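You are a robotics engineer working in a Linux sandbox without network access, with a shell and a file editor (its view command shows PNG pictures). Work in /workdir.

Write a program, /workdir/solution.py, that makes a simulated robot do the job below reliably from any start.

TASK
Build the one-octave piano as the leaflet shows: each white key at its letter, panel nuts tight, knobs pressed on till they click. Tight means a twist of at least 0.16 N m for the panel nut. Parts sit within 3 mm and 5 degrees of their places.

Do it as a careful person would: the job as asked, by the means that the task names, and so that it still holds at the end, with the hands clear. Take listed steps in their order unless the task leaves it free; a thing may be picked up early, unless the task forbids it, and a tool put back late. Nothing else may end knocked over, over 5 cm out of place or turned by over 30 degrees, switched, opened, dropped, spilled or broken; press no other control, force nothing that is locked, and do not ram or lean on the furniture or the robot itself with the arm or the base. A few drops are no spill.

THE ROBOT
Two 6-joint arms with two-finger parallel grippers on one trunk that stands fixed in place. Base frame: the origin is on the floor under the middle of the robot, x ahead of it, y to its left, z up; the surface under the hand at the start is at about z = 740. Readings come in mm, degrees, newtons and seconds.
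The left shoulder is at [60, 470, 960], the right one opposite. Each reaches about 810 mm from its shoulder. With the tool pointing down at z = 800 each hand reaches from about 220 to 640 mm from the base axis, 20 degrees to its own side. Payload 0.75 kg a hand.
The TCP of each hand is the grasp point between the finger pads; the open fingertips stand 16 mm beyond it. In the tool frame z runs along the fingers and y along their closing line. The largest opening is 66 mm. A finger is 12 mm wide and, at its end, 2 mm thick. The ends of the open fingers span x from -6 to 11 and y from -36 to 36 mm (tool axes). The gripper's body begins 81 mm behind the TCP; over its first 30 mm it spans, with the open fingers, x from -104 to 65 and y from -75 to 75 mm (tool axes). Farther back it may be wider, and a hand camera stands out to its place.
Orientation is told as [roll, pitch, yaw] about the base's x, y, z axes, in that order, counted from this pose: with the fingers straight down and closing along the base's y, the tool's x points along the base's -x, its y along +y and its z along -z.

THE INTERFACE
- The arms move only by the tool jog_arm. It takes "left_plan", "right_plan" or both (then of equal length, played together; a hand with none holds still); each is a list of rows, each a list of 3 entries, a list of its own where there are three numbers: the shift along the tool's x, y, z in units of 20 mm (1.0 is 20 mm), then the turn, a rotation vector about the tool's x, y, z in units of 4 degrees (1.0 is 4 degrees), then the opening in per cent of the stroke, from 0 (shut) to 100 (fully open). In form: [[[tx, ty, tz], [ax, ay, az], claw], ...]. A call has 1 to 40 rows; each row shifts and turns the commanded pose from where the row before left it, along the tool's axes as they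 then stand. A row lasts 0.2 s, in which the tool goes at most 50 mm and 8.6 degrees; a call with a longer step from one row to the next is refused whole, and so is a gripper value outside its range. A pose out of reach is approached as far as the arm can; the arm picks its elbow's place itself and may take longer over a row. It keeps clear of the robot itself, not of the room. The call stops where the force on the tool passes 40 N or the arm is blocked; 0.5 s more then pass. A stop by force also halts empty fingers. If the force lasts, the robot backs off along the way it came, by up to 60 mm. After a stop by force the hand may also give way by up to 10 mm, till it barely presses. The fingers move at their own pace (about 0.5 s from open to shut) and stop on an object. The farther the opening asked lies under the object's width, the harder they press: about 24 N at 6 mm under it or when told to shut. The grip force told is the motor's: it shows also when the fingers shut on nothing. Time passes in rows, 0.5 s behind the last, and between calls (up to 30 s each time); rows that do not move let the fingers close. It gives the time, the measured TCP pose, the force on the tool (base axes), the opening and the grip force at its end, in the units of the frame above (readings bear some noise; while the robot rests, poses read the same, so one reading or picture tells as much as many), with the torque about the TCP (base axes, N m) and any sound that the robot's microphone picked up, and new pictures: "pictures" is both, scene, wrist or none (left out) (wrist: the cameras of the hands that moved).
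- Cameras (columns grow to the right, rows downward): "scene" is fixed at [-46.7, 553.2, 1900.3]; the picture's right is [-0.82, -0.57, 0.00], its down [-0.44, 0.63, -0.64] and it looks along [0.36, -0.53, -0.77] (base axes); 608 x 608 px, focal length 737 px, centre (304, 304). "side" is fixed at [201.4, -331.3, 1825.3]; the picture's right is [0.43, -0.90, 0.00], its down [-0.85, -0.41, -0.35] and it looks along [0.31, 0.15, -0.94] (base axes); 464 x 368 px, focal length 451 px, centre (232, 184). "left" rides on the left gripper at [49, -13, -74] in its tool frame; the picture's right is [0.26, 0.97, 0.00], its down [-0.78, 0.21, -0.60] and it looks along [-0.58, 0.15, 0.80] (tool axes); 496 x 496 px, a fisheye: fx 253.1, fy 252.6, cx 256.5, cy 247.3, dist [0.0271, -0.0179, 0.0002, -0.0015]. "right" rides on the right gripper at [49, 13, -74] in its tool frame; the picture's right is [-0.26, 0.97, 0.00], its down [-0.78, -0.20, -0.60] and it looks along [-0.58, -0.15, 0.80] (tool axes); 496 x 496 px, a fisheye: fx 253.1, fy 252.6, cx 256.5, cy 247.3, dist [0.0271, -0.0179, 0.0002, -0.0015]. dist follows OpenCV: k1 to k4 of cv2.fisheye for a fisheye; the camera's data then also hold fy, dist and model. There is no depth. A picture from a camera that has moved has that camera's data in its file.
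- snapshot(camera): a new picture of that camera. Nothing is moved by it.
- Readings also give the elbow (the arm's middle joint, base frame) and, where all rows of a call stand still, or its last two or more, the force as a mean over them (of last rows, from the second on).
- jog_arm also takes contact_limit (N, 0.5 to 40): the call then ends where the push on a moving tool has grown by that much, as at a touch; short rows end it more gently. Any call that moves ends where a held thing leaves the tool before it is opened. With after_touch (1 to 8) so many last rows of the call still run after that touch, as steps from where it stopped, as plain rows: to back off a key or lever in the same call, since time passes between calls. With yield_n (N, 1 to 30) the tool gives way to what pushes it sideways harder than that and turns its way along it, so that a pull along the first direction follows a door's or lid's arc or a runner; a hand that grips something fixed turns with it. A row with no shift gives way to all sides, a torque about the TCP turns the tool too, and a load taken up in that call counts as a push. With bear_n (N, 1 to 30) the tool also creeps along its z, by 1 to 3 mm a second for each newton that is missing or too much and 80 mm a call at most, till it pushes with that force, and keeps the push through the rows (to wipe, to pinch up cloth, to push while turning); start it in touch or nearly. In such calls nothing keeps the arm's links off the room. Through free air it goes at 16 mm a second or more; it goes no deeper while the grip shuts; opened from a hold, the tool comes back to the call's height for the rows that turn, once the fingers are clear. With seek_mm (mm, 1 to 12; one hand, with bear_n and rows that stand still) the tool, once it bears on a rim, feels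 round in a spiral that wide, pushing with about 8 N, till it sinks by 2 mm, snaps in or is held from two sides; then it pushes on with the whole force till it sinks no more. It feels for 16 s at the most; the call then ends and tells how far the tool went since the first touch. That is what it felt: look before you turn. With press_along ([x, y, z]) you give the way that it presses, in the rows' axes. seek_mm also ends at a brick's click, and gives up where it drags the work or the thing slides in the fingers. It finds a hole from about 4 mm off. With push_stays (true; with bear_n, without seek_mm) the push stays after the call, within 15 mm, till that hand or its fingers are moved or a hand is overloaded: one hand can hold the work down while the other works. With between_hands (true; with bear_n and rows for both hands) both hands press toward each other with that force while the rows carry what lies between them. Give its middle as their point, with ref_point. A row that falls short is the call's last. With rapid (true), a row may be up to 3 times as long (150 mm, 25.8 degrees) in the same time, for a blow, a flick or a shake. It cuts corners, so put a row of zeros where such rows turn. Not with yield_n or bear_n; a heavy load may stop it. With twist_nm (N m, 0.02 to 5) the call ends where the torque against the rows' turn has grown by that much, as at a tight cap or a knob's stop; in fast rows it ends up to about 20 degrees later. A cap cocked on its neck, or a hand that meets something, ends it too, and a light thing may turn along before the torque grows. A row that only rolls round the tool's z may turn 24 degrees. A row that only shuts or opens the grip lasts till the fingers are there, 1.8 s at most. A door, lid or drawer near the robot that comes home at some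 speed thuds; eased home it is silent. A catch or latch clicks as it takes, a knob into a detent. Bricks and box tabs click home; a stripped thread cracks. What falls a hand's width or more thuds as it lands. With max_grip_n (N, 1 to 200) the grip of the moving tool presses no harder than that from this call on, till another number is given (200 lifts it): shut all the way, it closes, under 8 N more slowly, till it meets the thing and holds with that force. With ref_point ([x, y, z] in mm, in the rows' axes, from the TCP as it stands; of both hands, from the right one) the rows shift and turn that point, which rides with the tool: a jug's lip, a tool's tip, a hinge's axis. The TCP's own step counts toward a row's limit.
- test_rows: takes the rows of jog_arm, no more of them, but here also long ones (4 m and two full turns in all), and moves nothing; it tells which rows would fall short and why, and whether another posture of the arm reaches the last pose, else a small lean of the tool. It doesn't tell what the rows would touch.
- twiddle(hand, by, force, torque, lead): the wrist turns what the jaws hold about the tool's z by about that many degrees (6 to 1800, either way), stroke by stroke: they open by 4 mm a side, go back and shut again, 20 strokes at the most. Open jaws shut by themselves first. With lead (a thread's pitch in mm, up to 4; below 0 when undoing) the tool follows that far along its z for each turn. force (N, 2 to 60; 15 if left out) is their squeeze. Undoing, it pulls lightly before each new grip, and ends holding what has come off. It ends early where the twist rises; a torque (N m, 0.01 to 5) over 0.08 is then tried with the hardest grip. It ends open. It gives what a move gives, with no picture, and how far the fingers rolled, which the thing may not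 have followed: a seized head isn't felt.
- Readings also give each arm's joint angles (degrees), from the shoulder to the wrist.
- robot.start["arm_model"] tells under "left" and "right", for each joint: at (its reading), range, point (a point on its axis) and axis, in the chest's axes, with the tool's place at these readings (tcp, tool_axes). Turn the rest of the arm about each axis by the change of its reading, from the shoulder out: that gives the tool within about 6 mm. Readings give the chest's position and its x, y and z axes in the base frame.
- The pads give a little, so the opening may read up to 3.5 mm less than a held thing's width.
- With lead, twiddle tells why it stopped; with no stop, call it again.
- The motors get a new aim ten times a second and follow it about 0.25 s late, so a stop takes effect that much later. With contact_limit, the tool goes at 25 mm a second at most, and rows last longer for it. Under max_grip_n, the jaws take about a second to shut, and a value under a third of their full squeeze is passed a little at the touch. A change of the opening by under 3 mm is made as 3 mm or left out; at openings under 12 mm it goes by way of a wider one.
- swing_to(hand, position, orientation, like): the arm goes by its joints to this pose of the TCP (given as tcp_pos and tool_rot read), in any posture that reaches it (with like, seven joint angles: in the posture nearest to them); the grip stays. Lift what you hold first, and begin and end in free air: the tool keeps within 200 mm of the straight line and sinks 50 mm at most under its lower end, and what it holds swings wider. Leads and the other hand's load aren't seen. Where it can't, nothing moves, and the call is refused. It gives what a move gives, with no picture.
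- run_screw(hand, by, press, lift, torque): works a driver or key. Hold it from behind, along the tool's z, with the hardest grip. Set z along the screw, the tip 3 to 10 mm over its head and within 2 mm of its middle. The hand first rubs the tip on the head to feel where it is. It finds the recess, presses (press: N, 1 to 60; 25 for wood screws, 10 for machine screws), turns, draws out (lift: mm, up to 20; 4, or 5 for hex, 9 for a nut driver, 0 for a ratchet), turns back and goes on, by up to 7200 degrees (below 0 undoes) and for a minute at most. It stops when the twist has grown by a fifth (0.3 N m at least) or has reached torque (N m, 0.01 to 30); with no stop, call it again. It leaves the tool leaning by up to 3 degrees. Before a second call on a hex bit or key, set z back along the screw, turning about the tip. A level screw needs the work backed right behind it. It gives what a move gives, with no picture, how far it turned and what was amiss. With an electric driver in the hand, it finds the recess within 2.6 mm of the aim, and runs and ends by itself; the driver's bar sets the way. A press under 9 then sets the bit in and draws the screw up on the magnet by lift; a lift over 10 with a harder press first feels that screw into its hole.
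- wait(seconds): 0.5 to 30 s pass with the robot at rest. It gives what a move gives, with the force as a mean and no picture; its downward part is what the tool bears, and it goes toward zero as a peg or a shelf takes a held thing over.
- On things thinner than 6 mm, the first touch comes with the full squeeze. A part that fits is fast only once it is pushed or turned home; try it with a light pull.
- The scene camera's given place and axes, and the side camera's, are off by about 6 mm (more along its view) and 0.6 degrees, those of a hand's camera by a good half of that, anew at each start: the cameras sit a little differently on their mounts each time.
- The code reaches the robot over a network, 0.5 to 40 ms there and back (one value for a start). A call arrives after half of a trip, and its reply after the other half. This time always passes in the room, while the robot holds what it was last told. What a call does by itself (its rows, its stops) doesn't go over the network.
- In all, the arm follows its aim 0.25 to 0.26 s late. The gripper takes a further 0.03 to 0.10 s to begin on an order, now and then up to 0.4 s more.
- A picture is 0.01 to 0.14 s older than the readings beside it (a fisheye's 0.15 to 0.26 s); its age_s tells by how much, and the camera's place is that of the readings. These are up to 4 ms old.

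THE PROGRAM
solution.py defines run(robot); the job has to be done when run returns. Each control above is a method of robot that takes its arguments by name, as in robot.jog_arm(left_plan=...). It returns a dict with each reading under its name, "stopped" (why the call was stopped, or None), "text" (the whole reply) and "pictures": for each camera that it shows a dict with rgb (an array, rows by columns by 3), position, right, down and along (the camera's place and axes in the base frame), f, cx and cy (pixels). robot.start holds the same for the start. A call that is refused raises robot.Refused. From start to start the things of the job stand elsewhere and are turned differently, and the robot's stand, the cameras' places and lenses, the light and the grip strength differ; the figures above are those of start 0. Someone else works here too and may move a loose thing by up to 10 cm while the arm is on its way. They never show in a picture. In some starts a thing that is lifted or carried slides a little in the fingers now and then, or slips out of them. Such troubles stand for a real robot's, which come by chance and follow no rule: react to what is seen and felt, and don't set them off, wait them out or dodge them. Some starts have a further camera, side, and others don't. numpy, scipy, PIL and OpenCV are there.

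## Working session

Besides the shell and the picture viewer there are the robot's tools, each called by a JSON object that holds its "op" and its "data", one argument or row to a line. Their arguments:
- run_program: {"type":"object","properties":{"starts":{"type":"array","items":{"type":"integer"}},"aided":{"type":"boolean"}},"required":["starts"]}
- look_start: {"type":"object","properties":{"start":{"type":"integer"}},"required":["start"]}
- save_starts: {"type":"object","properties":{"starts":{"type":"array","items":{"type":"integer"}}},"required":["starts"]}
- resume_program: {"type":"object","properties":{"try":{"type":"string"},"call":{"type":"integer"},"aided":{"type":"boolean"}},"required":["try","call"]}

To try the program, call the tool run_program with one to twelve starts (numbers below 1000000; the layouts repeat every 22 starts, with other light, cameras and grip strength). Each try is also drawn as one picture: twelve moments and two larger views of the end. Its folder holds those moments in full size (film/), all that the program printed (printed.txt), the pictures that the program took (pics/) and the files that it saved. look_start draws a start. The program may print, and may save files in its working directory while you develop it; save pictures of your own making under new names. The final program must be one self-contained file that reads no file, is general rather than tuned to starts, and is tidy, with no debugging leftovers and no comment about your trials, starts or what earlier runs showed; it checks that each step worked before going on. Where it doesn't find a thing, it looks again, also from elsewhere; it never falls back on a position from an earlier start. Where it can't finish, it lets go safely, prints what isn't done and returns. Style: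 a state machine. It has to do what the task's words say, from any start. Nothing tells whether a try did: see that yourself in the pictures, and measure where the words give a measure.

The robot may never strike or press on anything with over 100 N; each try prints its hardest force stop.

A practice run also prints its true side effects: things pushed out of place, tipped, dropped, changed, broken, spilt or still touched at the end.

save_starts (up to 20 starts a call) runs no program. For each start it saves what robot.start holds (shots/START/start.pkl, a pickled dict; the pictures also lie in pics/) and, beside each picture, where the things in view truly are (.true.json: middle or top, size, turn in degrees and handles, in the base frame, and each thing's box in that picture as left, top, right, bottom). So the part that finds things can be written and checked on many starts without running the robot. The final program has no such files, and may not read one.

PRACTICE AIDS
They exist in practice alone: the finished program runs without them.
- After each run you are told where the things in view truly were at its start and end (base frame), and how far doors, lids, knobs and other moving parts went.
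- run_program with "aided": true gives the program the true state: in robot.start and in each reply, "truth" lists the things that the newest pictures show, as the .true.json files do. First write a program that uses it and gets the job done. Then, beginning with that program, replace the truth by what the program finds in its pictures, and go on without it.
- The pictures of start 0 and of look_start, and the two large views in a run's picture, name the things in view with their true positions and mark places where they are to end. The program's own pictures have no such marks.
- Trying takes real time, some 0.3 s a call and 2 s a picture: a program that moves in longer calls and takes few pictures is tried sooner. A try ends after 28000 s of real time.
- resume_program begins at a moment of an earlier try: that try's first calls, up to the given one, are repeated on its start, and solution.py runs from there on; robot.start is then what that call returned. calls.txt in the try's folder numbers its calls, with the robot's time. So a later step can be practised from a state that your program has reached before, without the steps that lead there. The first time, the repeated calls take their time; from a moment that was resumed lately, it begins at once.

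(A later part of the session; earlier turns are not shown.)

```bash
cd /workdir; cat lib/30_arm_model.py lib/40_world.py
```

```text
# ---------------------------------------------------------------- the arm's geometry

SHOULDER = dict(left=np.array([60.0, 470.0, 960.0]), right=np.array([60.0, -470.0, 960.0]))
UPPER_ARM, FOREARM, HAND = (59.55, 0.0, 300.0), 300.0, 199.8
UPPER_LENGTH, UPPER_ANGLE = math.hypot(*UPPER_ARM), math.degrees(math.atan2(UPPER_ARM[0], UPPER_ARM[2]))
JOINT_LOW, JOINT_HIGH = np.array([-100, -60, 24, -100, 9, -170]), np.array([100, 69.3, 165, 100, 122, 170])


def forward(side, q):
    """The tool's pose at the six joint angles."""
    elbow = shift(*SHOULDER[side]) @ turn(2, q[0]) @ turn(1, q[1]) @ shift(*UPPER_ARM)
    return elbow @ turn(1, q[2]) @ shift(z=FOREARM) @ turn(2, q[3]) @ turn(1, q[4]) @ turn(2, q[5]) @ shift(z=HAND)


def jacobian(side, q):
    """The twists of the tool, in its own axes, for one degree of each joint."""
    back = inv(forward(side, q))
    return np.stack([untwist(back @ forward(side, q + 0.01 * e)) / 0.01 for e in np.eye(6)], 1)


def inverse(side, T):
    """The joint angles that bring the tool to each pose T, or as near as the stretched arm comes."""
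    x, y, z = np.moveaxis(T[..., :3, 3] - HAND * T[..., :3, 2] - SHOULDER[side], -1, 0)
    span = np.clip(np.sqrt(x * x + y * y + z * z), 50, UPPER_LENGTH + FOREARM - 1e-6)
    bend = np.arccos((span ** 2 - UPPER_LENGTH ** 2 - FOREARM ** 2) / (2 * UPPER_LENGTH * FOREARM))
    rise = np.arccos((span ** 2 + UPPER_LENGTH ** 2 - FOREARM ** 2) / (2 * span * UPPER_LENGTH))
    waist, shoulder = np.arctan2(y, x), np.arctan2(np.hypot(x, y), z) - rise
    c, s, cp, sp = (f(angle)[..., None] for angle in (waist, shoulder + bend) for f in (np.cos, np.sin))
    out, across = c * T[..., 0, :3] + s * T[..., 1, :3], c * T[..., 1, :3] - s * T[..., 0, :3]
    down, along = cp * out - sp * T[..., 2, :3], sp * out + cp * T[..., 2, :3]
    wrist = np.arctan2(across[..., 2], down[..., 2]), np.arccos(np.clip(along[..., 2], -1, 1)), np.arctan2(along[..., 1], -along[..., 0])
    return np.degrees(np.stack([waist, shoulder, bend, *wrist], -1)) + (0, -UPPER_ANGLE, UPPER_ANGLE, 0, 0, 0)


# ---------------------------------------------------------------- what is where

JOINT_DOUBT = np.array([0.6, 0.7, 0.7, 2.5, 2.5, 3.0])
STAND_DOUBT = np.array([4.5, 4.5, 3.0, 0.35, 0.35, 0.0])
POSTURE_DOUBT = np.array([0.7, 0.7, 0.9, 0.22, 0.22, 0.12])
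READING_DOUBT = np.array([0.15, 0.15, 0.12, 0.05, 0.05, 0.05])
FREE = 1e3
LYING = np.array([FREE, FREE, 0.1, 0.05, 0.05, FREE])


class Hand:
    """The true pose of a tool: the readings with steady errors of stand and joints, and a rest that changes with posture."""

    def __init__(self, side, slot, q):
        self.side, self.slot, self.q = side, slice(slot, slot + 18), q
        self.errors, self.mount, self.parent = np.zeros((3, 6)), None, None
        self.shoulder = shift(*SHOULDER[side])

    @property
    def stand(self):
        return self.shoulder @ twist(self.errors[0]) @ inv(self.shoulder)

    @property
    def pose(self):
        return self.stand @ forward(self.side, self.q + self.errors[1]) @ twist(self.errors[2])

    @property
    def camera(self):
        return self.pose @ self.mount

    def readings_for(self, T):
        return inverse(self.side, inv(self.stand) @ T @ inv(twist(self.errors[2]))) - self.errors[1]

    def freedom(self):
        return np.hstack([adjoint(inv(self.pose) @ self.shoulder), jacobian(self.side, self.q + self.errors[1]), np.eye(6)])

    def correct(self, change):
        self.errors = self.errors + change.reshape(3, 6)


class Thing:
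    """A piece of the kit, with its pose on the table, in a hand or in the case."""

    def __init__(self, part, slot):
        self.part, self.slot = part, slice(slot, slot + 6)
        self.parent, self.local, self.found = None, None, False
        self.agreement, self.edges, self.misses = 0.0, 0.0, 0
        self.letters, self.nearest = np.zeros(len(WHITES)), np.inf

    @property
    def shape(self):
        return self.part.shape

    @property
    def pose(self):
        return self.local if self.parent is None else self.parent.pose @ self.local

    @property
    def least_edges(self):
        return 6 if self.shape.round else 0.3 * self.shape.radius

    def freedom(self):
        return np.eye(6)

    def correct(self, change):
        if self.local is not None:
            self.local = self.local @ twist(change)


class World:
    """One Kalman filter over the errors of both arms and the poses of all things."""

    def __init__(self, joints):
        self.hands = {side: Hand(side, 18 * i, q) for i, (side, q) in enumerate(joints.items())}
        self.things = [Thing(part, 36 + 6 * i) for i, part in enumerate([CASE, *LEAFLET])]
        self.case = self.things[0]
        self.nodes = [*self.hands.values(), *self.things]
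        self.P = np.diag(np.r_[np.tile(np.r_[STAND_DOUBT, JOINT_DOUBT, POSTURE_DOUBT], 2), np.zeros(6 * len(self.things))] ** 2)
        self.fixtures, self.front, self.case_at_first = {}, None, None

    def thing(self, part):
        return next(t for t in self.things if t.part is part)

    def seated(self):
        return [t for t in self.things if t.found and t.parent is self.case]

    def obstacles(self, without=()):
        """Shapes and poses of all that a hand must not touch."""
        things = [t for t in self.things if t.found and t not in without]
        pins = [(PINS, self.case.pose)] if self.case in things else []
        return [(t.shape, t.pose) for t in things] + pins + [f for f in self.fixtures.items() if f[0] not in without]

    def note_fixtures(self):
        """Where the parts first lay tells where the table reaches and where battens and leaflet stand."""
        panel, case = self.thing(PANEL), self.case.pose
        if self.case_at_first is None:
            self.case_at_first = case
            self.fixtures[LEAFLET_STAND] = on_table(case[0, 3] + CASE.shape.hi[1] + 35, case[1, 3], 0)
        if panel.found and BATTENS not in self.fixtures:
            self.fixtures[BATTENS] = panel.pose
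        if not self.seated():
            self.front = min(apply(t.pose, t.shape.edges[:, :3])[:, 0].min() for t in self.things if t.found) + 5

    # ---- the filter

    def sway(self, node):
        """How the state's errors move a hand or thing, as a twist of the base frame."""
        S = np.zeros((6, len(self.P)))
        while node is not None:
            S[:, node.slot] = adjoint(node.pose) @ node.freedom()
            node = node.parent
        return S

    def relative(self, thing, other_sway):
        return adjoint(inv(thing.pose)) @ (self.sway(thing) - other_sway)

    def correct(self, change):
        for node in self.nodes:
            node.correct(change[node.slot])

    def save(self):
        return self.P.copy(), [dict(vars(node)) for node in self.nodes]

    def restore(self, saved):
        self.P = saved[0].copy()
        for node, fields in zip(self.nodes, saved[1]):
            vars(node).update(fields)

    def gain(self, H, information):
        return self.P @ H.T @ np.linalg.inv(np.eye(len(H)) + information @ H @ self.P @ H.T)

    def shrink(self, H, information):
        self.P = self.P - self.gain(H, information) @ information @ H @ self.P
        self.P = (self.P + self.P.T) / 2

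    def tell(self, thing, pose, sigma, against=None):
        """Take in that a thing has this pose, to sigma in its own axes, against a hand, a thing or the table."""
        information, total = np.diag(1 / np.square(sigma)), np.zeros(len(self.P))
        for _ in range(3):
            H = self.relative(thing, self.sway(against))
            error = untwist(inv(thing.pose) @ (pose if against is None else against.pose @ pose))
            change = self.gain(H, information) @ information @ (error + H @ total) - total
            self.correct(change)
            total += change
        self.shrink(H, information)

    def loosen(self, thing, sigma, about=np.eye(4)):
        """A thing may have moved by sigma, in the axes of a frame that is given in its own."""
        A = adjoint(about) * sigma
        self.P[thing.slot, thing.slot] += A @ A.T

    def put(self, thing, pose, sigma, parent=None):
        """Forget what was known of a thing's pose and begin anew."""
        self.P[thing.slot, :] = self.P[:, thing.slot] = 0
        thing.parent, thing.local = parent, pose if parent is None else inv(parent.pose) @ pose
        thing.found, thing.misses = True, 0
        self.loosen(thing, sigma)

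    def attach(self, thing, parent):
        """From now on the thing moves with this hand or thing, or lies still."""
        A = np.eye(len(self.P))
        A[thing.slot] = self.relative(thing, self.sway(parent))
        self.P = A @ self.P @ A.T
        thing.parent, thing.local = parent, thing.pose if parent is None else inv(parent.pose) @ thing.pose

    def moved(self, hand, q):
        step = untwist(inv(forward(hand.side, hand.q)) @ forward(hand.side, q))
        keep, rest = math.exp(-norm(step[:3]) / 120 - norm(step[3:]) / 30), slice(hand.slot.stop - 6, hand.slot.stop)
        hand.q, hand.errors = q, hand.errors * [[1], [1], [keep]]
        self.P[rest, :] *= keep
        self.P[:, rest] *= keep
        self.P[rest, rest] += np.diag((1 - keep ** 2) * POSTURE_DOUBT ** 2 + READING_DOUBT ** 2)

    # ---- pictures

    def scene(self, hand, things):
        back = inv(hand.camera)
        return [(t.shape, back @ t.pose) for t in things]

    def others(self, hand, thing=None):
        return self.scene(hand, [t for t in self.things if t.found and t is not thing])

    def look(self, hand, view, focus=None):
        """Take in a picture, catch up with what has slid, drop what has gone and seek what is missing."""
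        if not (self.observe(hand, view) if self.case.found else self.find_case(hand, view)) and not self.case.found:
            return False
        changed = False
        for thing in self.things:
            if thing.found and thing.edges > thing.least_edges and thing.agreement < (0.5 if thing is focus else 0.3):
                changed |= self.catch_up(hand, view, thing, thing is focus)
            elif thing.edges > thing.least_edges:
                thing.misses = 0
        for thing in self.things:
            if thing.found and thing.parent is None and thing.agreement > 0.4:
                changed |= self.read_letter(hand, view, thing)
        if self.search(hand, view) or changed:
            self.observe(hand, view)
        return True

    def catch_up(self, hand, view, thing, urgent):
        """Seek a thing that the picture does not bear out, close to where it was; True if its state changed."""
        sigma = (2.5, 2.5, 2.5, 5, 3, 3) if thing.parent is not None else (5, 7, 0.3, 0.1, 0.1, 5)
        T, agreement, edges = fit(view, thing.shape, inv(hand.camera) @ thing.pose, sigma, self.others(hand, thing), scatter=True)
        if agreement > max(0.45, thing.agreement + 0.12) and edges > thing.least_edges:
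            self.put(thing, hand.camera @ T, np.multiply(sigma, 0.3), thing.parent)
            return True
        thing.misses += (thing.agreement < 0.3) * (2 if urgent else 1)
        thing.found = thing.misses < 2 or thing.parent is not None
        return not thing.found

    def find_wall(self, views):
        """The dark joint between table and wall, from pictures with their cameras' poses."""
        x, y = np.arange(330, 750, 5.0), np.arange(-800, -540, 2.0)
        valleys = []
        for view, camera in views:
            uv = view.project(apply(inv(camera), np.stack(np.broadcast_arrays(x[:, None], y, TABLE_Z), -1)))
            level = np.ma.array(np.log(view.colours(uv, 0.6).mean(2).clip(0) + 5), mask=~view.sees(uv))
            valleys.append(2 * level[:, 8:-8] - level[:, 16:] - level[:, :-16])
        depth = np.ma.median(np.ma.vstack(valleys), 0).filled(0)
        if depth.min() < -0.2:
            self.fixtures[WALL] = on_table(500, y[8 + depth.argmin()], 0)

    def observe(self, hand, view):
        """Take in a picture, from other guesses too if the camera's place is doubtful; True if the picture fits."""
        before, best, rng = self.save(), (-1.0, None), np.random.default_rng(0)
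        guess, (variance, axes) = np.zeros(len(self.P)), np.linalg.eigh(self.P)
        for _ in range(14):
            quality, doubtful = self.refine(hand, view, guess)
            if not doubtful or quality > 0.62:
                return quality > 0.4
            best = max(best, (quality, self.save()), key=lambda b: b[0])
            self.restore(before)
            guess = axes @ (np.sqrt(np.abs(variance)) * rng.normal(size=len(guess)))
        if best[0] > 0.5:
            self.restore(best[1])
        return best[0] > 0.5

    def refine(self, hand, view, guess):
        """Fit all found things to a picture.  Give the share of edges that agree, and whether most began far off."""
        things, total, doubtful = [t for t in self.things if t.found], guess.copy(), None
        self.correct(guess)
        for t in self.things:
            t.agreement = t.edges = 0.0
        for (scale, reach), finer in zip((*STAGES, (1, 2.5)), (10, 4, 0, 0)):
            scene, sway, last = self.scene(hand, things), self.sway(hand), reach < 3
            H = np.array([self.relative(t, sway) for t in things])
            distance = np.array([max(norm(apply(T, shape.middle)), 80) for shape, T in scene])
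            variance = np.einsum('tij,tij->ti', H @ self.P, H) * [[1] * 3 + [math.radians(t.shape.radius) ** 2] * 3 for t in things]
            doubt = 2 * np.sqrt(np.abs(variance.sum(1))) * view.focal[0] / distance
            which = [i for i, t in enumerate(things) if doubt[i] >= finer and distance[i] < 520 and not (last and t.agreement < 0.3)]
            doubtful = doubt[distance < 520].min(initial=np.inf) > 10 if doubtful is None else doubtful
            if not which:
                continue
            probes = Probes(view, scene, which, scale, reach, learn=last)
            stack, change = H[which].reshape(-1, len(self.P)), np.zeros(len(self.P))
            for spread in spreads(scale, reach):
                found, w = probes.nearest((probes.slope * (H @ change)[probes.thing]).sum(1), spread)
                blocks = [self.evidence(probes, i, found, w / scale ** 2, distance[i]) for i in which]
                information = block_diag(*[b[:, :6] for b in blocks])
                pull = np.concatenate([b[:, 6] for b in blocks])
                change = self.gain(stack, information) @ (pull + information @ stack @ total) - total
            if last:
                self.shrink(stack, information)
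            elif scale == 1:
                at = (probes.slope * (H @ change)[probes.thing]).sum(1)
                for i in which:
                    things[i].agreement, things[i].edges = probes.agreement(at, i)
            self.correct(change)
            total += change
        return sum(t.agreement * t.edges for t in things) / (sum(t.edges for t in things) + 10), doubtful

    @staticmethod
    def evidence(probes, i, found, w, distance):
        """Information matrix and pull of one thing's edges, held to what the shape's own errors allow."""
        mine = probes.thing == i
        J = probes.slope[mine]
        block = (J.T * w[mine]) @ np.c_[J, found[mine]] * 5 / (1 + probes.strength[mine].sum() / 30)
        floor = np.array([0.05 + 0.0015 * distance] * 3 + [0.08] * 3) ** 2
        return np.linalg.solve(np.eye(6) + block[:, :6] * floor, block)

    def find_case(self, hand, view):
        """Find the case in a picture whose camera is known only roughly; True if that worked."""
        before = self.save()
        for (x, y, yaw), half in itertools.product(TopView(view, hand.camera, [], 20).candidates(CASE.shape, 2, 0.3), (0, 180)):
            self.put(self.case, on_table(x, y, yaw + half), (15, 15, 0.05, 0.02, 0.02, 4))
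            if self.observe(hand, view) and self.case.agreement > 0.58 and self.case.edges > 150:
                return True
            self.restore(before)
        return False

    def search(self, hand, view):
        """Look through a picture for the things that are missing; True if any turned up."""
        news, tops = False, {}
        for kind in dict.fromkeys(t.part.kind for t in self.things if not t.found):
            missing = [t for t in self.things if t.part.kind == kind and not t.found]
            z = BATTEN_HEIGHT if kind == 'panel' else 0
            height = 22 if kind in ('case', 'panel') else 10
            if height not in tops:
                tops[height] = TopView(view, hand.camera, self.others(hand), height)
            for x, y, yaw in tops[height].candidates(missing[0].shape, len(missing) + 2):
                best = self.examine(hand, view, missing[0].part, on_table(x, y, yaw, z)) if missing else None
                if best and best[0].kind == kind:
                    part, pose = best
                    thing = next((t for t in missing if t.part is part), missing[0])
                    missing.remove(thing)
                    self.put(thing, pose @ shift(tail_x(part) - tail_x(thing.part)), (3, 3, 0.05, 0.02, 0.02, 2))
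                    thing.letters, thing.nearest = np.zeros(len(WHITES)), np.inf
                    self.read_letter(hand, view, thing)
                    news, tops = True, {}
        return news

    def examine(self, hand, view, part, guess):
        """The part and pose that a place in the picture shows, or None."""
        camera, others, best = hand.camera, self.others(hand), (0.0, None, None)
        variants = [WHITES[i] for i in (0, 1, 2, 7)] if part.kind == 'white' else [NUTS[0], *KNOBS] if part.shape.round else [part]
        for variant, half in itertools.product(variants, (0,) if part.shape.round else (0, 180)):
            start = inv(camera) @ guess @ turn(2, half) @ shift(-0.7 * tail_x(variant))
            T, agreement, edges = fit(view, variant.shape, start, (5, 7, 0.5, 0.2, 0.2, 5), others, scatter=True)
            lo, hi = variant.shape.lo - 4, variant.shape.hi + 4
            score = agreement + likeness(view, variant.shape, T, (lo[0], hi[0], lo[1], hi[1], min(hi[2] - 4, 12)), others)
            if edges > 0.5 * variant.shape.radius * 200 / norm(T[:3, 3]) and score > best[0]:
                best = score, variant, camera @ T
        if best[0] < 1.2:
            return None
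        return best[1], on_table(*best[2][:2, 3], yaw_of(best[2]), guess[2, 3] - TABLE_Z)

    def read_letter(self, hand, view, thing):
        """Weigh the letters that a loose white key may bear, and share them out anew; True if any changed."""
        T = inv(hand.camera) @ thing.pose
        letter = apply(T, [(x, y, KEY_HEIGHT) for x in (-6, 6) for y in (-57, -45)])
        distance = norm(letter.mean(0))
        if thing.part.kind != 'white' or distance > 0.85 * thing.nearest or not view.sees(view.project(letter)).all():
            return False
        others, scores = self.others(hand, thing), []
        for part in WHITES:
            fitted, agreement, _ = fit(view, part.shape, T @ shift(tail_x(thing.part) - tail_x(part)), (1, 1.5, 0.5, 0.2, 0.2, 1), others)
            scores.append(agreement + likeness(view, part.shape, fitted, (-9, 9, -60, -42, KEY_HEIGHT), others))
        thing.letters += (np.array(scores) - max(scores)) * (200 / distance) ** 2
        thing.nearest = min(thing.nearest, distance)
        loose = [t for t in self.things if t.part.kind == 'white' and t.parent is None]
        parts = [t.part for t in loose]
        votes = [[t.letters[WHITE_NAMES.index(p.name)] * t.found for p in parts] for t in loose]
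        for t, k in zip(loose, linear_sum_assignment(votes, maximize=True)[1]):
            if t.found and parts[k] is not t.part:
                t.local = t.local @ shift(tail_x(t.part) - tail_x(parts[k]))
                self.loosen(t, (1.5, 0.5, 0, 0, 0, 1))
            t.part = parts[k]
        return parts != [t.part for t in loose]
```

```bash
cd /workdir; cat lib/60_plan.py; cat src/dev.py src/x_tw.py src/x_k.py tools/build.sh
```

```text
# ---------------------------------------------------------------- grips, ways and free room

JOINT_MARGIN = np.array([5, 1.2, 5, 5, 4, 5])
EASY_REACH = 572.0
HOVER, RELEASE = 42.0, 4.0
Grip = namedtuple('Grip', 'tool held width span cost final')
Leg = namedtuple('Leg', 'side grip opening spot')


def pinches(x, y, z, headings, width, cost, final=True, leans=range(-30, 46, 5)):
    """Grips with the fingertips at one place of a part, the camera toward each heading, at every lean toward it."""
    found = []
    for heading, lean in itertools.product(headings, leans):
        tool = shift(x, y, z + 5 * abs(math.sin(math.radians(lean)))) @ turn(2, heading) @ turn(1, lean) @ turn(0, 180) @ shift(*-TIP)
        found.append(Grip(tool, tool, width, width, cost + (lean / 16) ** 2, final and abs(lean) < 26))
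    return found


@functools.cache
def grips(part):
    found = []
    if part.kind == 'white':
        x, width = tail_x(part), float(np.ptp(part.shape.boxes[-3, 0]))
        for y, z, heading in itertools.product((-12, 3, 16, 27), (3, 7), (-90, 90)):
            found += pinches(x, y, z, [heading], width, ((y - 10) / 16) ** 2 + z / 4 + 2 * (heading > 0))
        found += pinches(0, -45, 3, (-90, 90), 22.6, 5, False) + pinches(x, 50, 3, (-90, 90), width, 3, False)
        found += pinches(x, 45.3, 14.5, (0, 180), 13, 5, False)
    elif part.kind == 'black':
        for y, heading in itertools.product((-25, -12, 0), (-90, 90)):
            found += pinches(0, y, 14.5, [heading], 9.5, ((y - 8) / 16) ** 2 + 1.5 * (heading > 0))
        for y in (-30, 8, 32):
            found += pinches(0, y, 3, (-90, 90), 11.7, ((y - 8) / 20) ** 2, False)
        found += pinches(0, 24.9, 14.5, (0, 180), 13, 4, False)
    elif part.kind == 'board':
        for x in (-45, -30, -15, 0, 15, 30, 45):
            found += pinches(x, 8.9, 3, (0, 180), 12.4, (x / 22) ** 2)
    elif part.kind == 'panel':
        for x in (-25, 0, 25):
            found += pinches(x, 0, 1.2, (0, 180), 58, (x / 20) ** 2)
    elif part.kind == 'case':
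        leans = (-20, -10, 0, 10, 20)
        for side in (-1, 1):
            for x in (25, 70):
                found += pinches(side * x, -79.9, 13.2, (0, 180), 4.2, 1, leans=leans) + pinches(side * x, 79, 36, (0, 180), 6, 0, leans=leans)
            for y, z in ((-68, 15), (-25, 15), (33, 37), (70, 37)):
                found += pinches(side * 107.5, y, z, (-90, 90), 21, 0, leans=leans)
    else:
        found = pinches(0, 0, 4, range(0, 360, 30), 2 * float(part.shape.hi[0]), 0, False)
        found = [g._replace(final=True, tool=g.tool @ shift(TIP[0]), held=g.held @ shift(TIP[0])) if g.cost == 0 else g for g in found]
    return found


def skewed(grip, yaw, roll):
    """A grip that comes in askew, for the sake of reach; the part swings into line as the fingers shut."""
    tip, a, b = apply(grip.tool, TIP), math.radians(abs(yaw)), math.radians(abs(roll))
    span = round(grip.width / math.cos(a) + 22 * math.tan(a) + 16 * b)
    swing = turn(2, yaw) @ twist(np.r_[0, 0, 0, roll * np.cross(grip.tool[:3, 1], (0, 0, 1))])
    tool = shift(*tip + (0, 0, (span / 2 + 5) * b)) @ swing @ shift(*-tip) @ grip.tool
    return grip._replace(tool=tool, span=span, cost=grip.cost + (yaw / 11) ** 2 + (roll / 5) ** 2)


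@functools.cache
def hand_points(gap):
    """Points on the skin of the fingers, the camera and the gripper's body."""
    points = [(x, side * (gap / 2 + y), 16 - back) for back in (0, 3, 6, 9, 13, 18, 25, 35, 46) for side in (-1, 1)
              for x in np.linspace(-1.3 - 0.36 * back, 8.7 + 0.21 * back, 5) for y in (0, 1.8 + 0.42 * back)]
    points += itertools.product((-26, 0, 28), (-gap / 2 - 27, -gap / 2, gap / 2, gap / 2 + 27), (-45,))
    points += itertools.product((35, 65), (-30, 0, 30), (-66,))
    points += itertools.product(np.linspace(-104, 65, 7), np.linspace(-75, 75, 7), (-81,))
    points += itertools.product((-104, 65), (-75, 75), (-111,))
    return np.array(points)


def skin(shape):
    """Points on the edges of a shape."""
    return shape.edges[::3, :3]


def spread_out(poses, points):
    return points @ np.swapaxes(poses[:, :3, :3], 1, 2) + poses[:, None, :3, 3]


def raised(T, height):
    return shift(z=height) @ T


class Planner:
    """Chooses grips, ways and places that the arms reach and that touch nothing."""

    def __init__(self, world):
        self.world = world

    def clearance(self, X, without=(), up_to=20.0):
        """For each set of points, how far it stays from all known things."""
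        least = np.full(X.shape[:2], up_to)
        for shape, T in self.world.obstacles(without):
            local = (X - T[:3, 3]) @ T[:3, :3]
            near = ((local > shape.lo - up_to) & (local < shape.hi + up_to)).all(2)
            if near.any():
                least[near] = np.minimum(least[near], shape.distance(local[near]))
        return least.min(1, initial=up_to)

    def strain(self, side, tools):
        """A cost for nearing the ends of the joints at these poses and above them; infinite beyond."""
        q = self.world.hands[side].readings_for(np.stack([tools, raised(tools, HOVER)]))
        room = (np.minimum(q - JOINT_LOW, JOINT_HIGH - q) / JOINT_MARGIN - 1).min((0, 2))
        return np.where(room > 0, 3 * np.exp(-np.abs(room) / 1.8), np.inf)

    def rate(self, side, choices, pose, play, without=()):
        """The cost of having each grip, opened by play, on a part at this pose; infinite where it cannot be."""
        tools = pose @ np.array([g.tool for g in choices])
        cost = self.strain(side, tools)
        k = np.flatnonzero(np.isfinite(cost))
        if len(k):
            X = spread_out(tools[k], np.array([hand_points(min(choices[i].span + play, Arm.FULL_GAP)) for i in k]))
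            room = np.minimum(self.clearance(X, without, 6.0), 1.5 * (X[..., 2].min(1) - TABLE_Z))
            cost[k] += np.where(room > 0.2, 1.5 * np.exp(-np.abs(room) / 1.5), np.inf)
        return cost

    def pick_costs(self, side, thing, choices):
        """The cost of each grip on a thing where it lies, and the opening to come down with."""
        plays = np.array([12.0, 8.0, 5.0])
        costs = np.array([self.rate(side, choices, thing.pose, play) + (12 - play) / 4 for play in plays])
        return costs.min(0), np.array([g.span for g in choices]) + plays[costs.argmin(0)]

    def seat_costs(self, thing, choices, seat):
        """The cost of each grip for fitting a part, and how high above its seat it has to be let go."""
        drops = np.array([0.0, 3.0, 6.0])
        costs = np.array([self.rate('right', choices, raised(self.world.case.pose @ seat, drop), RELEASE, [thing]) + drop / 2 for drop in drops])
        return costs.min(0), drops[costs.argmin(0)]

    def fitting(self, thing, grip):
        """The seat of a held part, turned as suits wrist and camera if the part is round, and the height to let go at."""
        options, grip = [], grip._replace(tool=inv(thing.local), span=grip.width)
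        for yaw in range(0, 360, 15) if thing.shape.round else [0]:
            seat = thing.part.seat @ turn(2, yaw)
            cost, drop = self.seat_costs(thing, [grip], seat)
            hand = self.world.hands['right']
            roll = hand.readings_for(self.world.case.pose @ seat @ grip.tool)[5]
            options.append((cost[0] + (roll / 110) ** 4 + norm((seat @ grip.tool @ hand.mount)[:2, 3]) / 30, seat, drop[0]))
        return min(options, key=lambda o: o[0])

    def leg(self, thing):
        """The next move of a part: straight to its seat, or to a spot on the table from where it can go there."""
        finals = [g for g in grips(thing.part) if g.final]
        at_seat = self.seat_costs(thing, finals, thing.part.seat)[0] + [g.cost for g in finals]
        if thing.shape.round:
            at_seat[:] = at_seat.min()
        if not np.isfinite(at_seat).any():
            return None
        costs, openings = self.pick_costs('right', thing, finals)
        k = np.argmin(costs + at_seat)
        direct = Leg('right', finals[k], openings[k], None) if np.isfinite(costs[k] + at_seat[k]) else None
        if costs[k] + at_seat[k] < at_seat.min() + 6:
            return direct
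        best = np.argsort(at_seat)[:12]
        cost, ferry = self.ferry(thing, [finals[i] for i in best], at_seat[best])
        return ferry if cost + 3 < costs[k] + at_seat[k] else direct

    def spots(self, thing):
        """Free places on the table, with a cost for a near neighbour."""
        yaws = [0] if thing.shape.round else range(0, 360, 20)
        poses = np.array([on_table(x, y, yaw) for x in range(290, 620, 25) for y in range(-500, 260, 25) for yaw in yaws])
        X = spread_out(poses, thing.shape.edges[::8, :3])
        on_top = X[:, :, 0].min(1) > self.world.front
        room = self.clearance(X[on_top], [thing], 25.0)
        return poses[on_top][room > 9], (25 - room[room > 9]) / 8

    def ferry(self, thing, finals, at_seat):
        """The cheapest way to a spot where one of these grips can be had: its cost and its leg."""
        spots, crowded = self.spots(thing)
        after = np.array([self.strain('right', spots @ g.tool) + cost for g, cost in zip(finals, at_seat)]).min(0)
        after = np.where(np.isfinite(after), after, 30 + norm(spots[:, :2, 3] - SHOULDER['right'][:2]) / 20) + crowded
        after += norm(spots[:, :2, 3] - thing.pose[:2, 3]) / 300
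        options = []
        for cost, side, grip, opening in self.picks(thing):
            total = cost / 2 + self.strain(side, spots @ grip.held) + after
            options += [(total[i], Leg(side, grip, opening, spots[i])) for i in np.argsort(total)[:10]]
        best = np.inf, None
        for cost, leg in sorted(options, key=lambda o: o[0])[:40]:
            cost += self.rate(leg.side, [leg.grip._replace(tool=leg.grip.held, span=leg.grip.width)], leg.spot, 10, [thing])[0]
            best = min(best, (cost, leg), key=lambda o: o[0])
        return best

    def picks(self, thing):
        """The best ways for either hand to take a thing, skewed ones only if need be: cost, side, grip and opening."""
        options, plain = [], grips(thing.part)
        for skews in ([], [(yaw, 0) for yaw in (-30, -15, 15, 30)], itertools.product((-30, -15, 0, 15, 30), (-15, 15))):
            choices = [skewed(g, *skew) for skew in skews for g in plain if not g.final and thing.part.kind in ('white', 'black')]
            choices = choices if skews else plain
            for side in SHOULDER if choices else ():
                costs, openings = self.pick_costs(side, thing, choices)
                costs += [g.cost for g in choices]
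                options += [(costs[k], side, choices[k], openings[k]) for k in np.argsort(costs)[:10] if np.isfinite(costs[k])]
            if any(option[0] < 14 for option in options):
                break
        return options

    def stretch(self, case_poses, parts):
        """How far the farthest of these seats lies from the right shoulder."""
        seats = spread_out(case_poses, np.array([part.seat[:3, 3] for part in parts]))
        return norm(seats[..., :2] - self.world.hands['right'].stand[:2, 3] - SHOULDER['right'][:2]).max(1)

    def pull(self, parts):
        """A pull that brings the seats nearer: the grip, its opening and the case's poses on the way; None if there is no room."""
        case, choices = self.world.case, grips(CASE)
        costs, openings = self.pick_costs('right', case, choices)
        costs += [g.cost for g in choices]
        places = {tuple(apply(choices[k].tool, TIP)[:2].round()): k for k in np.argsort(-costs) if np.isfinite(costs[k])}
        rim, inside = np.vstack([CASE.shape.edges[::3, :3] * (1, 1, 0) + (0, 0, z) for z in (1, 18)]), [case, *self.world.seated()]
        rim = rim[(np.abs(rim[:, :2]) > CASE.shape.hi[:2] - 1).any(1)]
        margin = min(9.0, self.clearance(apply(case.pose, rim)[None], inside)[0] - 0.5)
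        toward = math.degrees(math.atan2(*(SHOULDER['right'] - case.pose[:3, 3])[1::-1]))
        now, options = max(self.stretch(case.pose[None], parts)[0], EASY_REACH), []
        for (place, k), heading in itertools.product(places.items(), toward + np.arange(-75, 76, 15)):
            poses = self.slide(case.pose, np.array(place), heading)
            turned = np.abs([yaw_of(inv(self.world.case_at_first) @ T) for T in poses])
            free = (self.clearance(spread_out(poses, rim), inside, 10.0) > margin) & np.isfinite(self.strain('right', poses @ choices[k].tool))
            cost = np.maximum(self.stretch(poses, parts), EASY_REACH) + 0.6 * np.arange(len(poses)) + 0.3 * turned + 2 * costs[k]
            good = np.logical_and.accumulate(free & (turned < 22)) & (cost < now - 6)
            options += [(cost[n], choices[k], openings[k], poses[:n + 1]) for n in np.flatnonzero(good) if n > 1]
        return next((o[1:] for o in sorted(options, key=lambda o: o[0])[:120] if self.leaves_room(o[3][-1])), None)

    def leaves_room(self, pose):
        """True if the parts that would lie close to the case at this pose could still be taken."""
        case, before = self.world.case, self.world.case.local
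        gaps = [(t, *(CASE.shape.distance(apply(inv(T) @ t.pose, skin(t.shape))).min() for T in (pose, before)))
                for t in self.world.things[1:] if t.found and t.parent is None]
        case.local = pose
        try:
            return all(np.isfinite([self.rate(side, grips(t.part), t.pose, 10).min() for side in SHOULDER]).any()
                       for t, new, old in gaps if new < min(35, old - 2))
        finally:
            case.local = before

    @staticmethod
    def slide(pose, place, heading, step=6.0, gyration=150.0):
        """The poses of the case while one place of it is pulled along a straight line."""
        poses, way = [], step * turn(2, heading)[:3, 0]
        for _ in range(28):
            v = way @ pose[:3, :3]
            angle = math.degrees((place[0] * v[1] - place[1] * v[0]) / (gyration ** 2 + place @ place))
            pose = shift(*way) @ pose @ shift(*place) @ turn(2, angle) @ shift(*-place)
            poses.append(pose)
        return np.array(poses)

    def within_reach(self, side, tool):
        """The pose, drawn toward the shoulder if the arm is too short for it."""
        inward = np.r_[(SHOULDER[side] - tool[:3, 3])[:2], 0]
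        poses = np.array([shift(*(d * inward / norm(inward))) @ tool for d in range(0, 120, 2)])
        return poses[np.argmax(self.world.hands[side].readings_for(poses)[:, 2] > JOINT_LOW[2] + 1)]

    def hover(self, side, tool, gap):
        """A pose over a grip from which to look at it."""
        poses = np.array([self.within_reach(side, raised(tool, HOVER + more)) for more in range(0, 60, 8)])
        free = self.clearance(spread_out(poses, hand_points(gap)), [WALL, LEAFLET_STAND]) > 9
        return poses[np.argmax(free) if free.any() else -1]

    def way(self, side, goal, gap, held=None):
        """Goals for going up, across at the lowest safe height, and down to a pose."""
        start, points = self.world.hands[side].pose, hand_points(gap)
        if held:
            points = np.vstack([points, apply(held.local, skin(held.shape))])
        lowest = [apply(T, points)[:, 2].min() - TABLE_Z for T in (start, goal)]
        for height in range(40, 150, 8):
            ends = [self.within_reach(side, raised(T, max(0, height - low))) for T, low in zip((start, goal), lowest)]
            X = spread_out(np.array([ends[0], *line(side, *ends, 10)]), points)
            if self.clearance(X[:, X[..., 2].min(0) < TABLE_Z + 90], [held, WALL, LEAFLET_STAND]).min() > 12 and X[..., 2].min() > TABLE_Z + 33:
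                break
        return [*ends, goal]




# ================================================================ development hooks
import pickle as _pickle, time as _time, os as _os, io as _io, traceback as _tb
np.set_printoptions(suppress=True, linewidth=200, precision=2)
def _table(robot):
    T = {k: v for k, v in globals().items() if isinstance(v, (type, Shape, Part)) and not k.startswith('_')}
    for p in [CASE, *LEAFLET]: T['part ' + p.name] = p; T['shape ' + p.name] = p.shape
    T['robot'] = robot
    return T
def _dump(obj, path, robot=None):
    ids = {id(v): k for k, v in _table(robot).items() if v is not None}
    class P(_pickle.Pickler):
        def persistent_id(self, o): return ids.get(id(o))
    with open(path, 'wb') as f: P(f).dump(obj)
def _load(path, robot=None):
    T = _table(robot)
    class U(_pickle.Unpickler):
        def persistent_load(self, k): return T[k]
    return U(open(path, 'rb')).load()
class _Robot:
    def __init__(s, r): s.r, s.n, s.start, s.clock = r, 0, r.start, 0; s.Refused = r.Refused; s.truth = None; s.looks = 0
    def __getattr__(s, k):
        f = getattr(s.r, k)
        def g(**a):
            rep = f(**a); s.n += 1; s.clock = rep.get('clock', s.clock)
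            if rep.get('truth'): s.truth = rep['truth']
            if rep.get('stopped') or k not in ('jog_arm', 'swing_to', 'snapshot') or set(a) - {'left_plan', 'right_plan', 'pictures', 'hand', 'position', 'orientation', 'like', 'camera'} or rep.get('sound'):
                _say('CALL', k, {x: y for x, y in a.items() if 'plan' not in x}, ' | '.join(l for l in rep['text'].split('\n') if not l.startswith(('left_', 'chest', 'right_elbow', 'right_joint', 'clock', 'truth', 'right_t', 'right_contact')))[:900])
            return rep
        return g
_R = None; _LOG = None; _MOVES = []
def _say(*a):
    print('[%d %.0fs]' % (_R.n, _R.clock), *a, file=_LOG, flush=True)
def _draw(view, scene):
    im = (255 * (np.clip(view.rgb[:, :, ::-1], 0, 255) / 255) ** .7).astype(np.uint8).copy()
    if scene:
        pr = Probes(view, scene, range(len(scene)), 1, 4)
        if len(pr.uv):
            sh, w = pr.nearest(np.zeros(len(pr.uv)), 3.0); q = w / (pr.strength + 1e-9) * (1 + (sh / 1.8) ** 2) ** 2
            for uv, s, w, st in zip(pr.uv, sh, q, pr.strength):
                if st > 0.05:
                    cv2.circle(im, tuple(int(v) for v in np.round(uv * 8)), 4, (0, 255, 0) if w > .3 and abs(s) < .6 else (0, 255, 255) if w > .3 and abs(s) < 1.3 else (0, 0, 255) if w > .3 else (255, 0, 255), -1, cv2.LINE_AA, 3)
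    return im
_look0, _view0, _send0, _follow0 = World.look, View.__init__, Arm.send, Arm.follow
def _view(self, data): _view0(self, data); self.data = data
def _look(self, hand, view, focus=None):
    _R.looks = getattr(_R, 'looks', 0) + 1; name = 'look/%04d_%03d' % (_R.n, _R.looks)
    _dump((self, hand, view.data, np.packbits(view.free), focus), name + '.pkl'); t0 = _time.process_time()
    was = {t: (t.found, t.part.name) for t in self.things}; p0 = hand.pose
    r = _look0(self, hand, view, focus)
    news = ['%s%s' % ('+' if t.found else '-', t.part.name) for t in self.things if t.found != was[t][0]] + ['%s=>%s' % (was[t][1], t.part.name) for t in self.things if t.found and was[t][0] and t.part.name != was[t][1]]
    _say('look', name[5:], hand.side[0], '%.1fs' % (_time.process_time() - t0), 'jump %.1f' % norm(hand.pose[:3, 3] - p0[:3, 3]), 'case %.2f/%d' % (self.case.agreement, self.case.edges),
         '%s %.2f/%d' % (focus.part.name, focus.agreement, focus.edges) if focus else '', *news,
         'poor: ' + ','.join('%s %.2f/%d' % (t.part.name, t.agreement, t.edges) for t in self.things if t.found and t.edges > t.least_edges and t.agreement < .35))
    if focus is not None and focus.parent is hand:
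        _say('   in hand', untwist(shift(*-TIP) @ focus.local @ _J.leg.grip.held @ shift(*TIP)), 'to seat', untwist(inv(self.case.pose @ focus.part.seat) @ focus.pose))
    return r
def _send(self, aims, *a, **o):
    q0 = self.hand.q; r = _send0(self, aims, *a, **o)
    if len(aims): _MOVES.append((_R.n, _R.clock, self.side, q0, inverse(self.side, np.array(aims)), self.hand.q, getattr(self, 'target', None), self.sag.copy(), self.friction.copy(), _J.state.name, self.reply[self.side + '_contact_force'], self.gap))
    self.target = None
    return r
def _follow(self, poses, *a, **k):
    self.target = self.hand.readings_for(poses[-1]); return _follow0(self, poses, *a, **k)
def _trace(self, *a):
    if not isinstance(a[0], str):
        h = a[0]; R = self.world.case.pose[:3, :3]
        _say('   h %.1f' % h, (self.arm.miss(self.over_seat(h), apply(self.thing.local, self.thing.part.sockets)) @ R).ravel(), np.array(self.arm.reply['right_contact_force']), self.arm.gap)
    else: _say('  ', *a)
def run(robot):
    global _R, _LOG, _J
    World.look, View.__init__, Arm.send, Arm.follow, Job.trace = _look, _view, _send, _follow, _trace
    _R = _Robot(robot); _LOG = open('log.txt', 'w'); _os.makedirs('look', exist_ok=True); _os.makedirs('state', exist_ok=True)
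    if RESUME:
        _J, _R.n, _R.looks = _load(RESUME, _R)
    else: _J = Job(_R)
    if 'PREPARE' in globals(): PREPARE(_J)
    job = _J; t0 = _time.time()
    try:
        while job.state:
            _dump((job, _R.n, getattr(_R, 'looks', 0)), 'state/%04d_%s.pkl' % (_R.n, job.state.name), _R)
            if STOP(job): break
            extra = ''
            if job.state is State.PICK:
                g = job.leg.grip; extra = '%s tip %s lean %.0f head %.0f span %.0f open %.0f %s' % (job.leg.side, apply(g.tool, TIP), math.degrees(math.asin(g.held[2, 0])) * -1, yaw_of(g.held), g.span, job.leg.opening, '' if job.leg.spot is None else job.leg.spot[:2, 3])
            if job.state is State.PULL: extra = 'tip %s from %s %.0f to %s %.0f' % (apply(job.tug[0].tool, TIP), job.world.case.pose[:2, 3], yaw_of(job.world.case.pose), job.tug[2][-1][:2, 3], yaw_of(job.tug[2][-1]))
            if job.state is not State.CHOOSE: _say(job.state.name, job.todo[0].name if job.todo else '', extra)
            job.step()
    except Exception:
        _say(_tb.format_exc()); print(_tb.format_exc()[-600:])
    _say('end; real %.0f s, cpu %.0f s' % (_time.time() - t0, _time.process_time()))
    _pickle.dump(_MOVES, open('moves.pkl', 'wb'))
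def PREPARE(job):
    job.todo = [NUTS[1], KNOBS[1], KNOBS[2]]
def _screw(job):
    arm = job.arm; w = job.world; thing = job.thing; seat = thing.part.seat
    def tell(tag): _say(tag, 'tool in seat', untwist(inv(w.case.pose @ seat) @ arm.pose @ shift(0, 0, 16) @ turn(0, 180))[:3], 'q6 %.0f' % arm.hand.q[5], 'gap', arm.gap, 'nut', untwist(inv(w.case.pose @ seat) @ thing.pose)[:3], 'F', arm.reply['right_contact_force'], arm.reply['right_ft_torque'], 'case', w.case.pose[:2, 3], '%.1f' % yaw_of(w.case.pose))
    tell('start')
    arm.follow([job.over_seat(6)], free=False, picture=True); job.look(thing); tell('pressed')
    arm.roll_to(-130, 20); tell('back')
    for n in range(16):
        ok = arm.roll_to(130, 8, twist_nm=0.2); tell('stroke')
        if not ok: break
        w.attach(thing, w.case); w.loosen(thing, (.3, .3, 1.5, .3, .3, 0)); w.loosen(w.case, (.7, .7, 0, 0, 0, .3))
        arm.set_opening(32); arm.roll_to(-130, 22, picture=True); job.look(thing); tell('open')
        h = (inv(w.case.pose @ seat) @ thing.pose)[2, 3]
        goal = w.case.pose @ raised(seat, h + 4) @ turn(0, 180) @ shift(z=-16)
        goal = goal @ turn(2, yaw_of(inv(goal) @ arm.pose))
        arm.step_to(goal); tell('centred'); arm.set_opening(0); w.attach(thing, arm.hand)
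    arm.send([], 3, picture=True); job.look(thing); tell('rest')
    for k in range(8):
        arm.roll_to(arm.hand.q[5] + 2, 1); tell('more')
    arm.set_opening(34, picture=True); w.attach(thing, w.case); w.loosen(thing, (.3, .3, 1.5, .3, .3, 0)); job.look(thing); tell('end')
    arm.move(raised(arm.pose, 25), step=5, free=False); job.todo.pop(0)
    return State.CHOOSE
def _press(job):
    arm = job.arm; w = job.world; thing = job.thing; seat = thing.part.seat
    def tell(tag): _say(tag, 'tool in seat', untwist(inv(w.case.pose @ seat) @ arm.pose @ shift(0, 0, 16) @ turn(0, 180))[:5], 'gap', arm.gap, 'knob', untwist(inv(w.case.pose @ seat) @ thing.pose)[:3], 'F', arm.reply['right_contact_force'], arm.reply['right_ft_torque'], 'case', w.case.pose[:2, 3], '%.1f' % yaw_of(w.case.pose))
    tell('start'); job.ease_down(9, 4); tell('eased')
    for n in (5, 10, 15, 20, 25):
        arm.play([arm.row()] * 12, picture=True, bear_n=n); arm.lose_aim(); w.loosen(w.case, (.7, .7, 0, 0, 0, .3)); job.look(thing); tell('bear %d' % n)
    job.let_go(w.case, 9); job.todo.pop(0); arm.send([], 2, picture=True); w.loosen(thing, (.3, .3, 1.5, .3, .3, 0)); job.look(thing); tell('end')
    return None
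Job.screw, Job.press = _screw, _press
def PREPARE(job):
    w, P, arm = job.world, job.planner, job.arm; rng = np.random.default_rng(0); D = []
    for xy in ((430, -520), (570, -120)):
        g = pinches(0, 0, 0, [0], 0, 0, leans=[0])[0]
        spots = [on_table(xy[0] + dx, xy[1] + dy, 0) for dx in range(-60, 61, 15) for dy in range(-60, 61, 15)]
        spot = max(spots, key=lambda T: P.clearance(apply(T @ g.tool, hand_points(20))[None], up_to=40)[0] + 100 * np.isfinite(P.strain('right', (T @ g.tool)[None])[0]))
        arm.opening = 0; job.travel(raised(spot @ g.tool, 15)); arm.move(raised(spot @ g.tool, -3), step=4, free=False); q0 = arm.hand.q.copy()
        J = jacobian('right', q0); Jp = forward('right', q0)[:3, :3] @ J[:3] / np.radians(1) / 1000
        for F in [(0, 0, -f) for f in (4, 8, 12, 16, 20)] + [(3, 0, -18), (-3, 2, -18), (0, -3, -18), (0, 0, -12), (0, 0, -5), (0, 0, 0)]:
            dq = Jp.T @ F / np.array([1.7, 1.7, 1.7, 1, 1, 1])
            ok = arm.send([forward('right', q0 + arm.sag + dq)], 3); r = arm.reply
            D.append((inverse('right', arm.aim), arm.hand.q, r['right_contact_force'], r['right_ft_torque'], r.get('right_mean force')))
            _say(F, dq, arm.hand.q - q0, r['right_mean force'], r['right_ft_torque'])
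            if not ok: break
        arm.move(raised(arm.pose, 20), step=5, free=False)
    _pickle.dump(D, open('k.pkl', 'wb')); job.state = None
#!/bin/bash
# build.sh [STOP expr] [resume state file]
cd /workdir
{ cat lib/*.py; cat src/dev.py; echo "STOP = lambda job: ${1:-False}"; echo "RESUME = '${2:+/workdir/$2}'"; [ -n "$3" ] && cat $3; } > solution.py
python -c "import ast;ast.parse(open('solution.py').read())"
```

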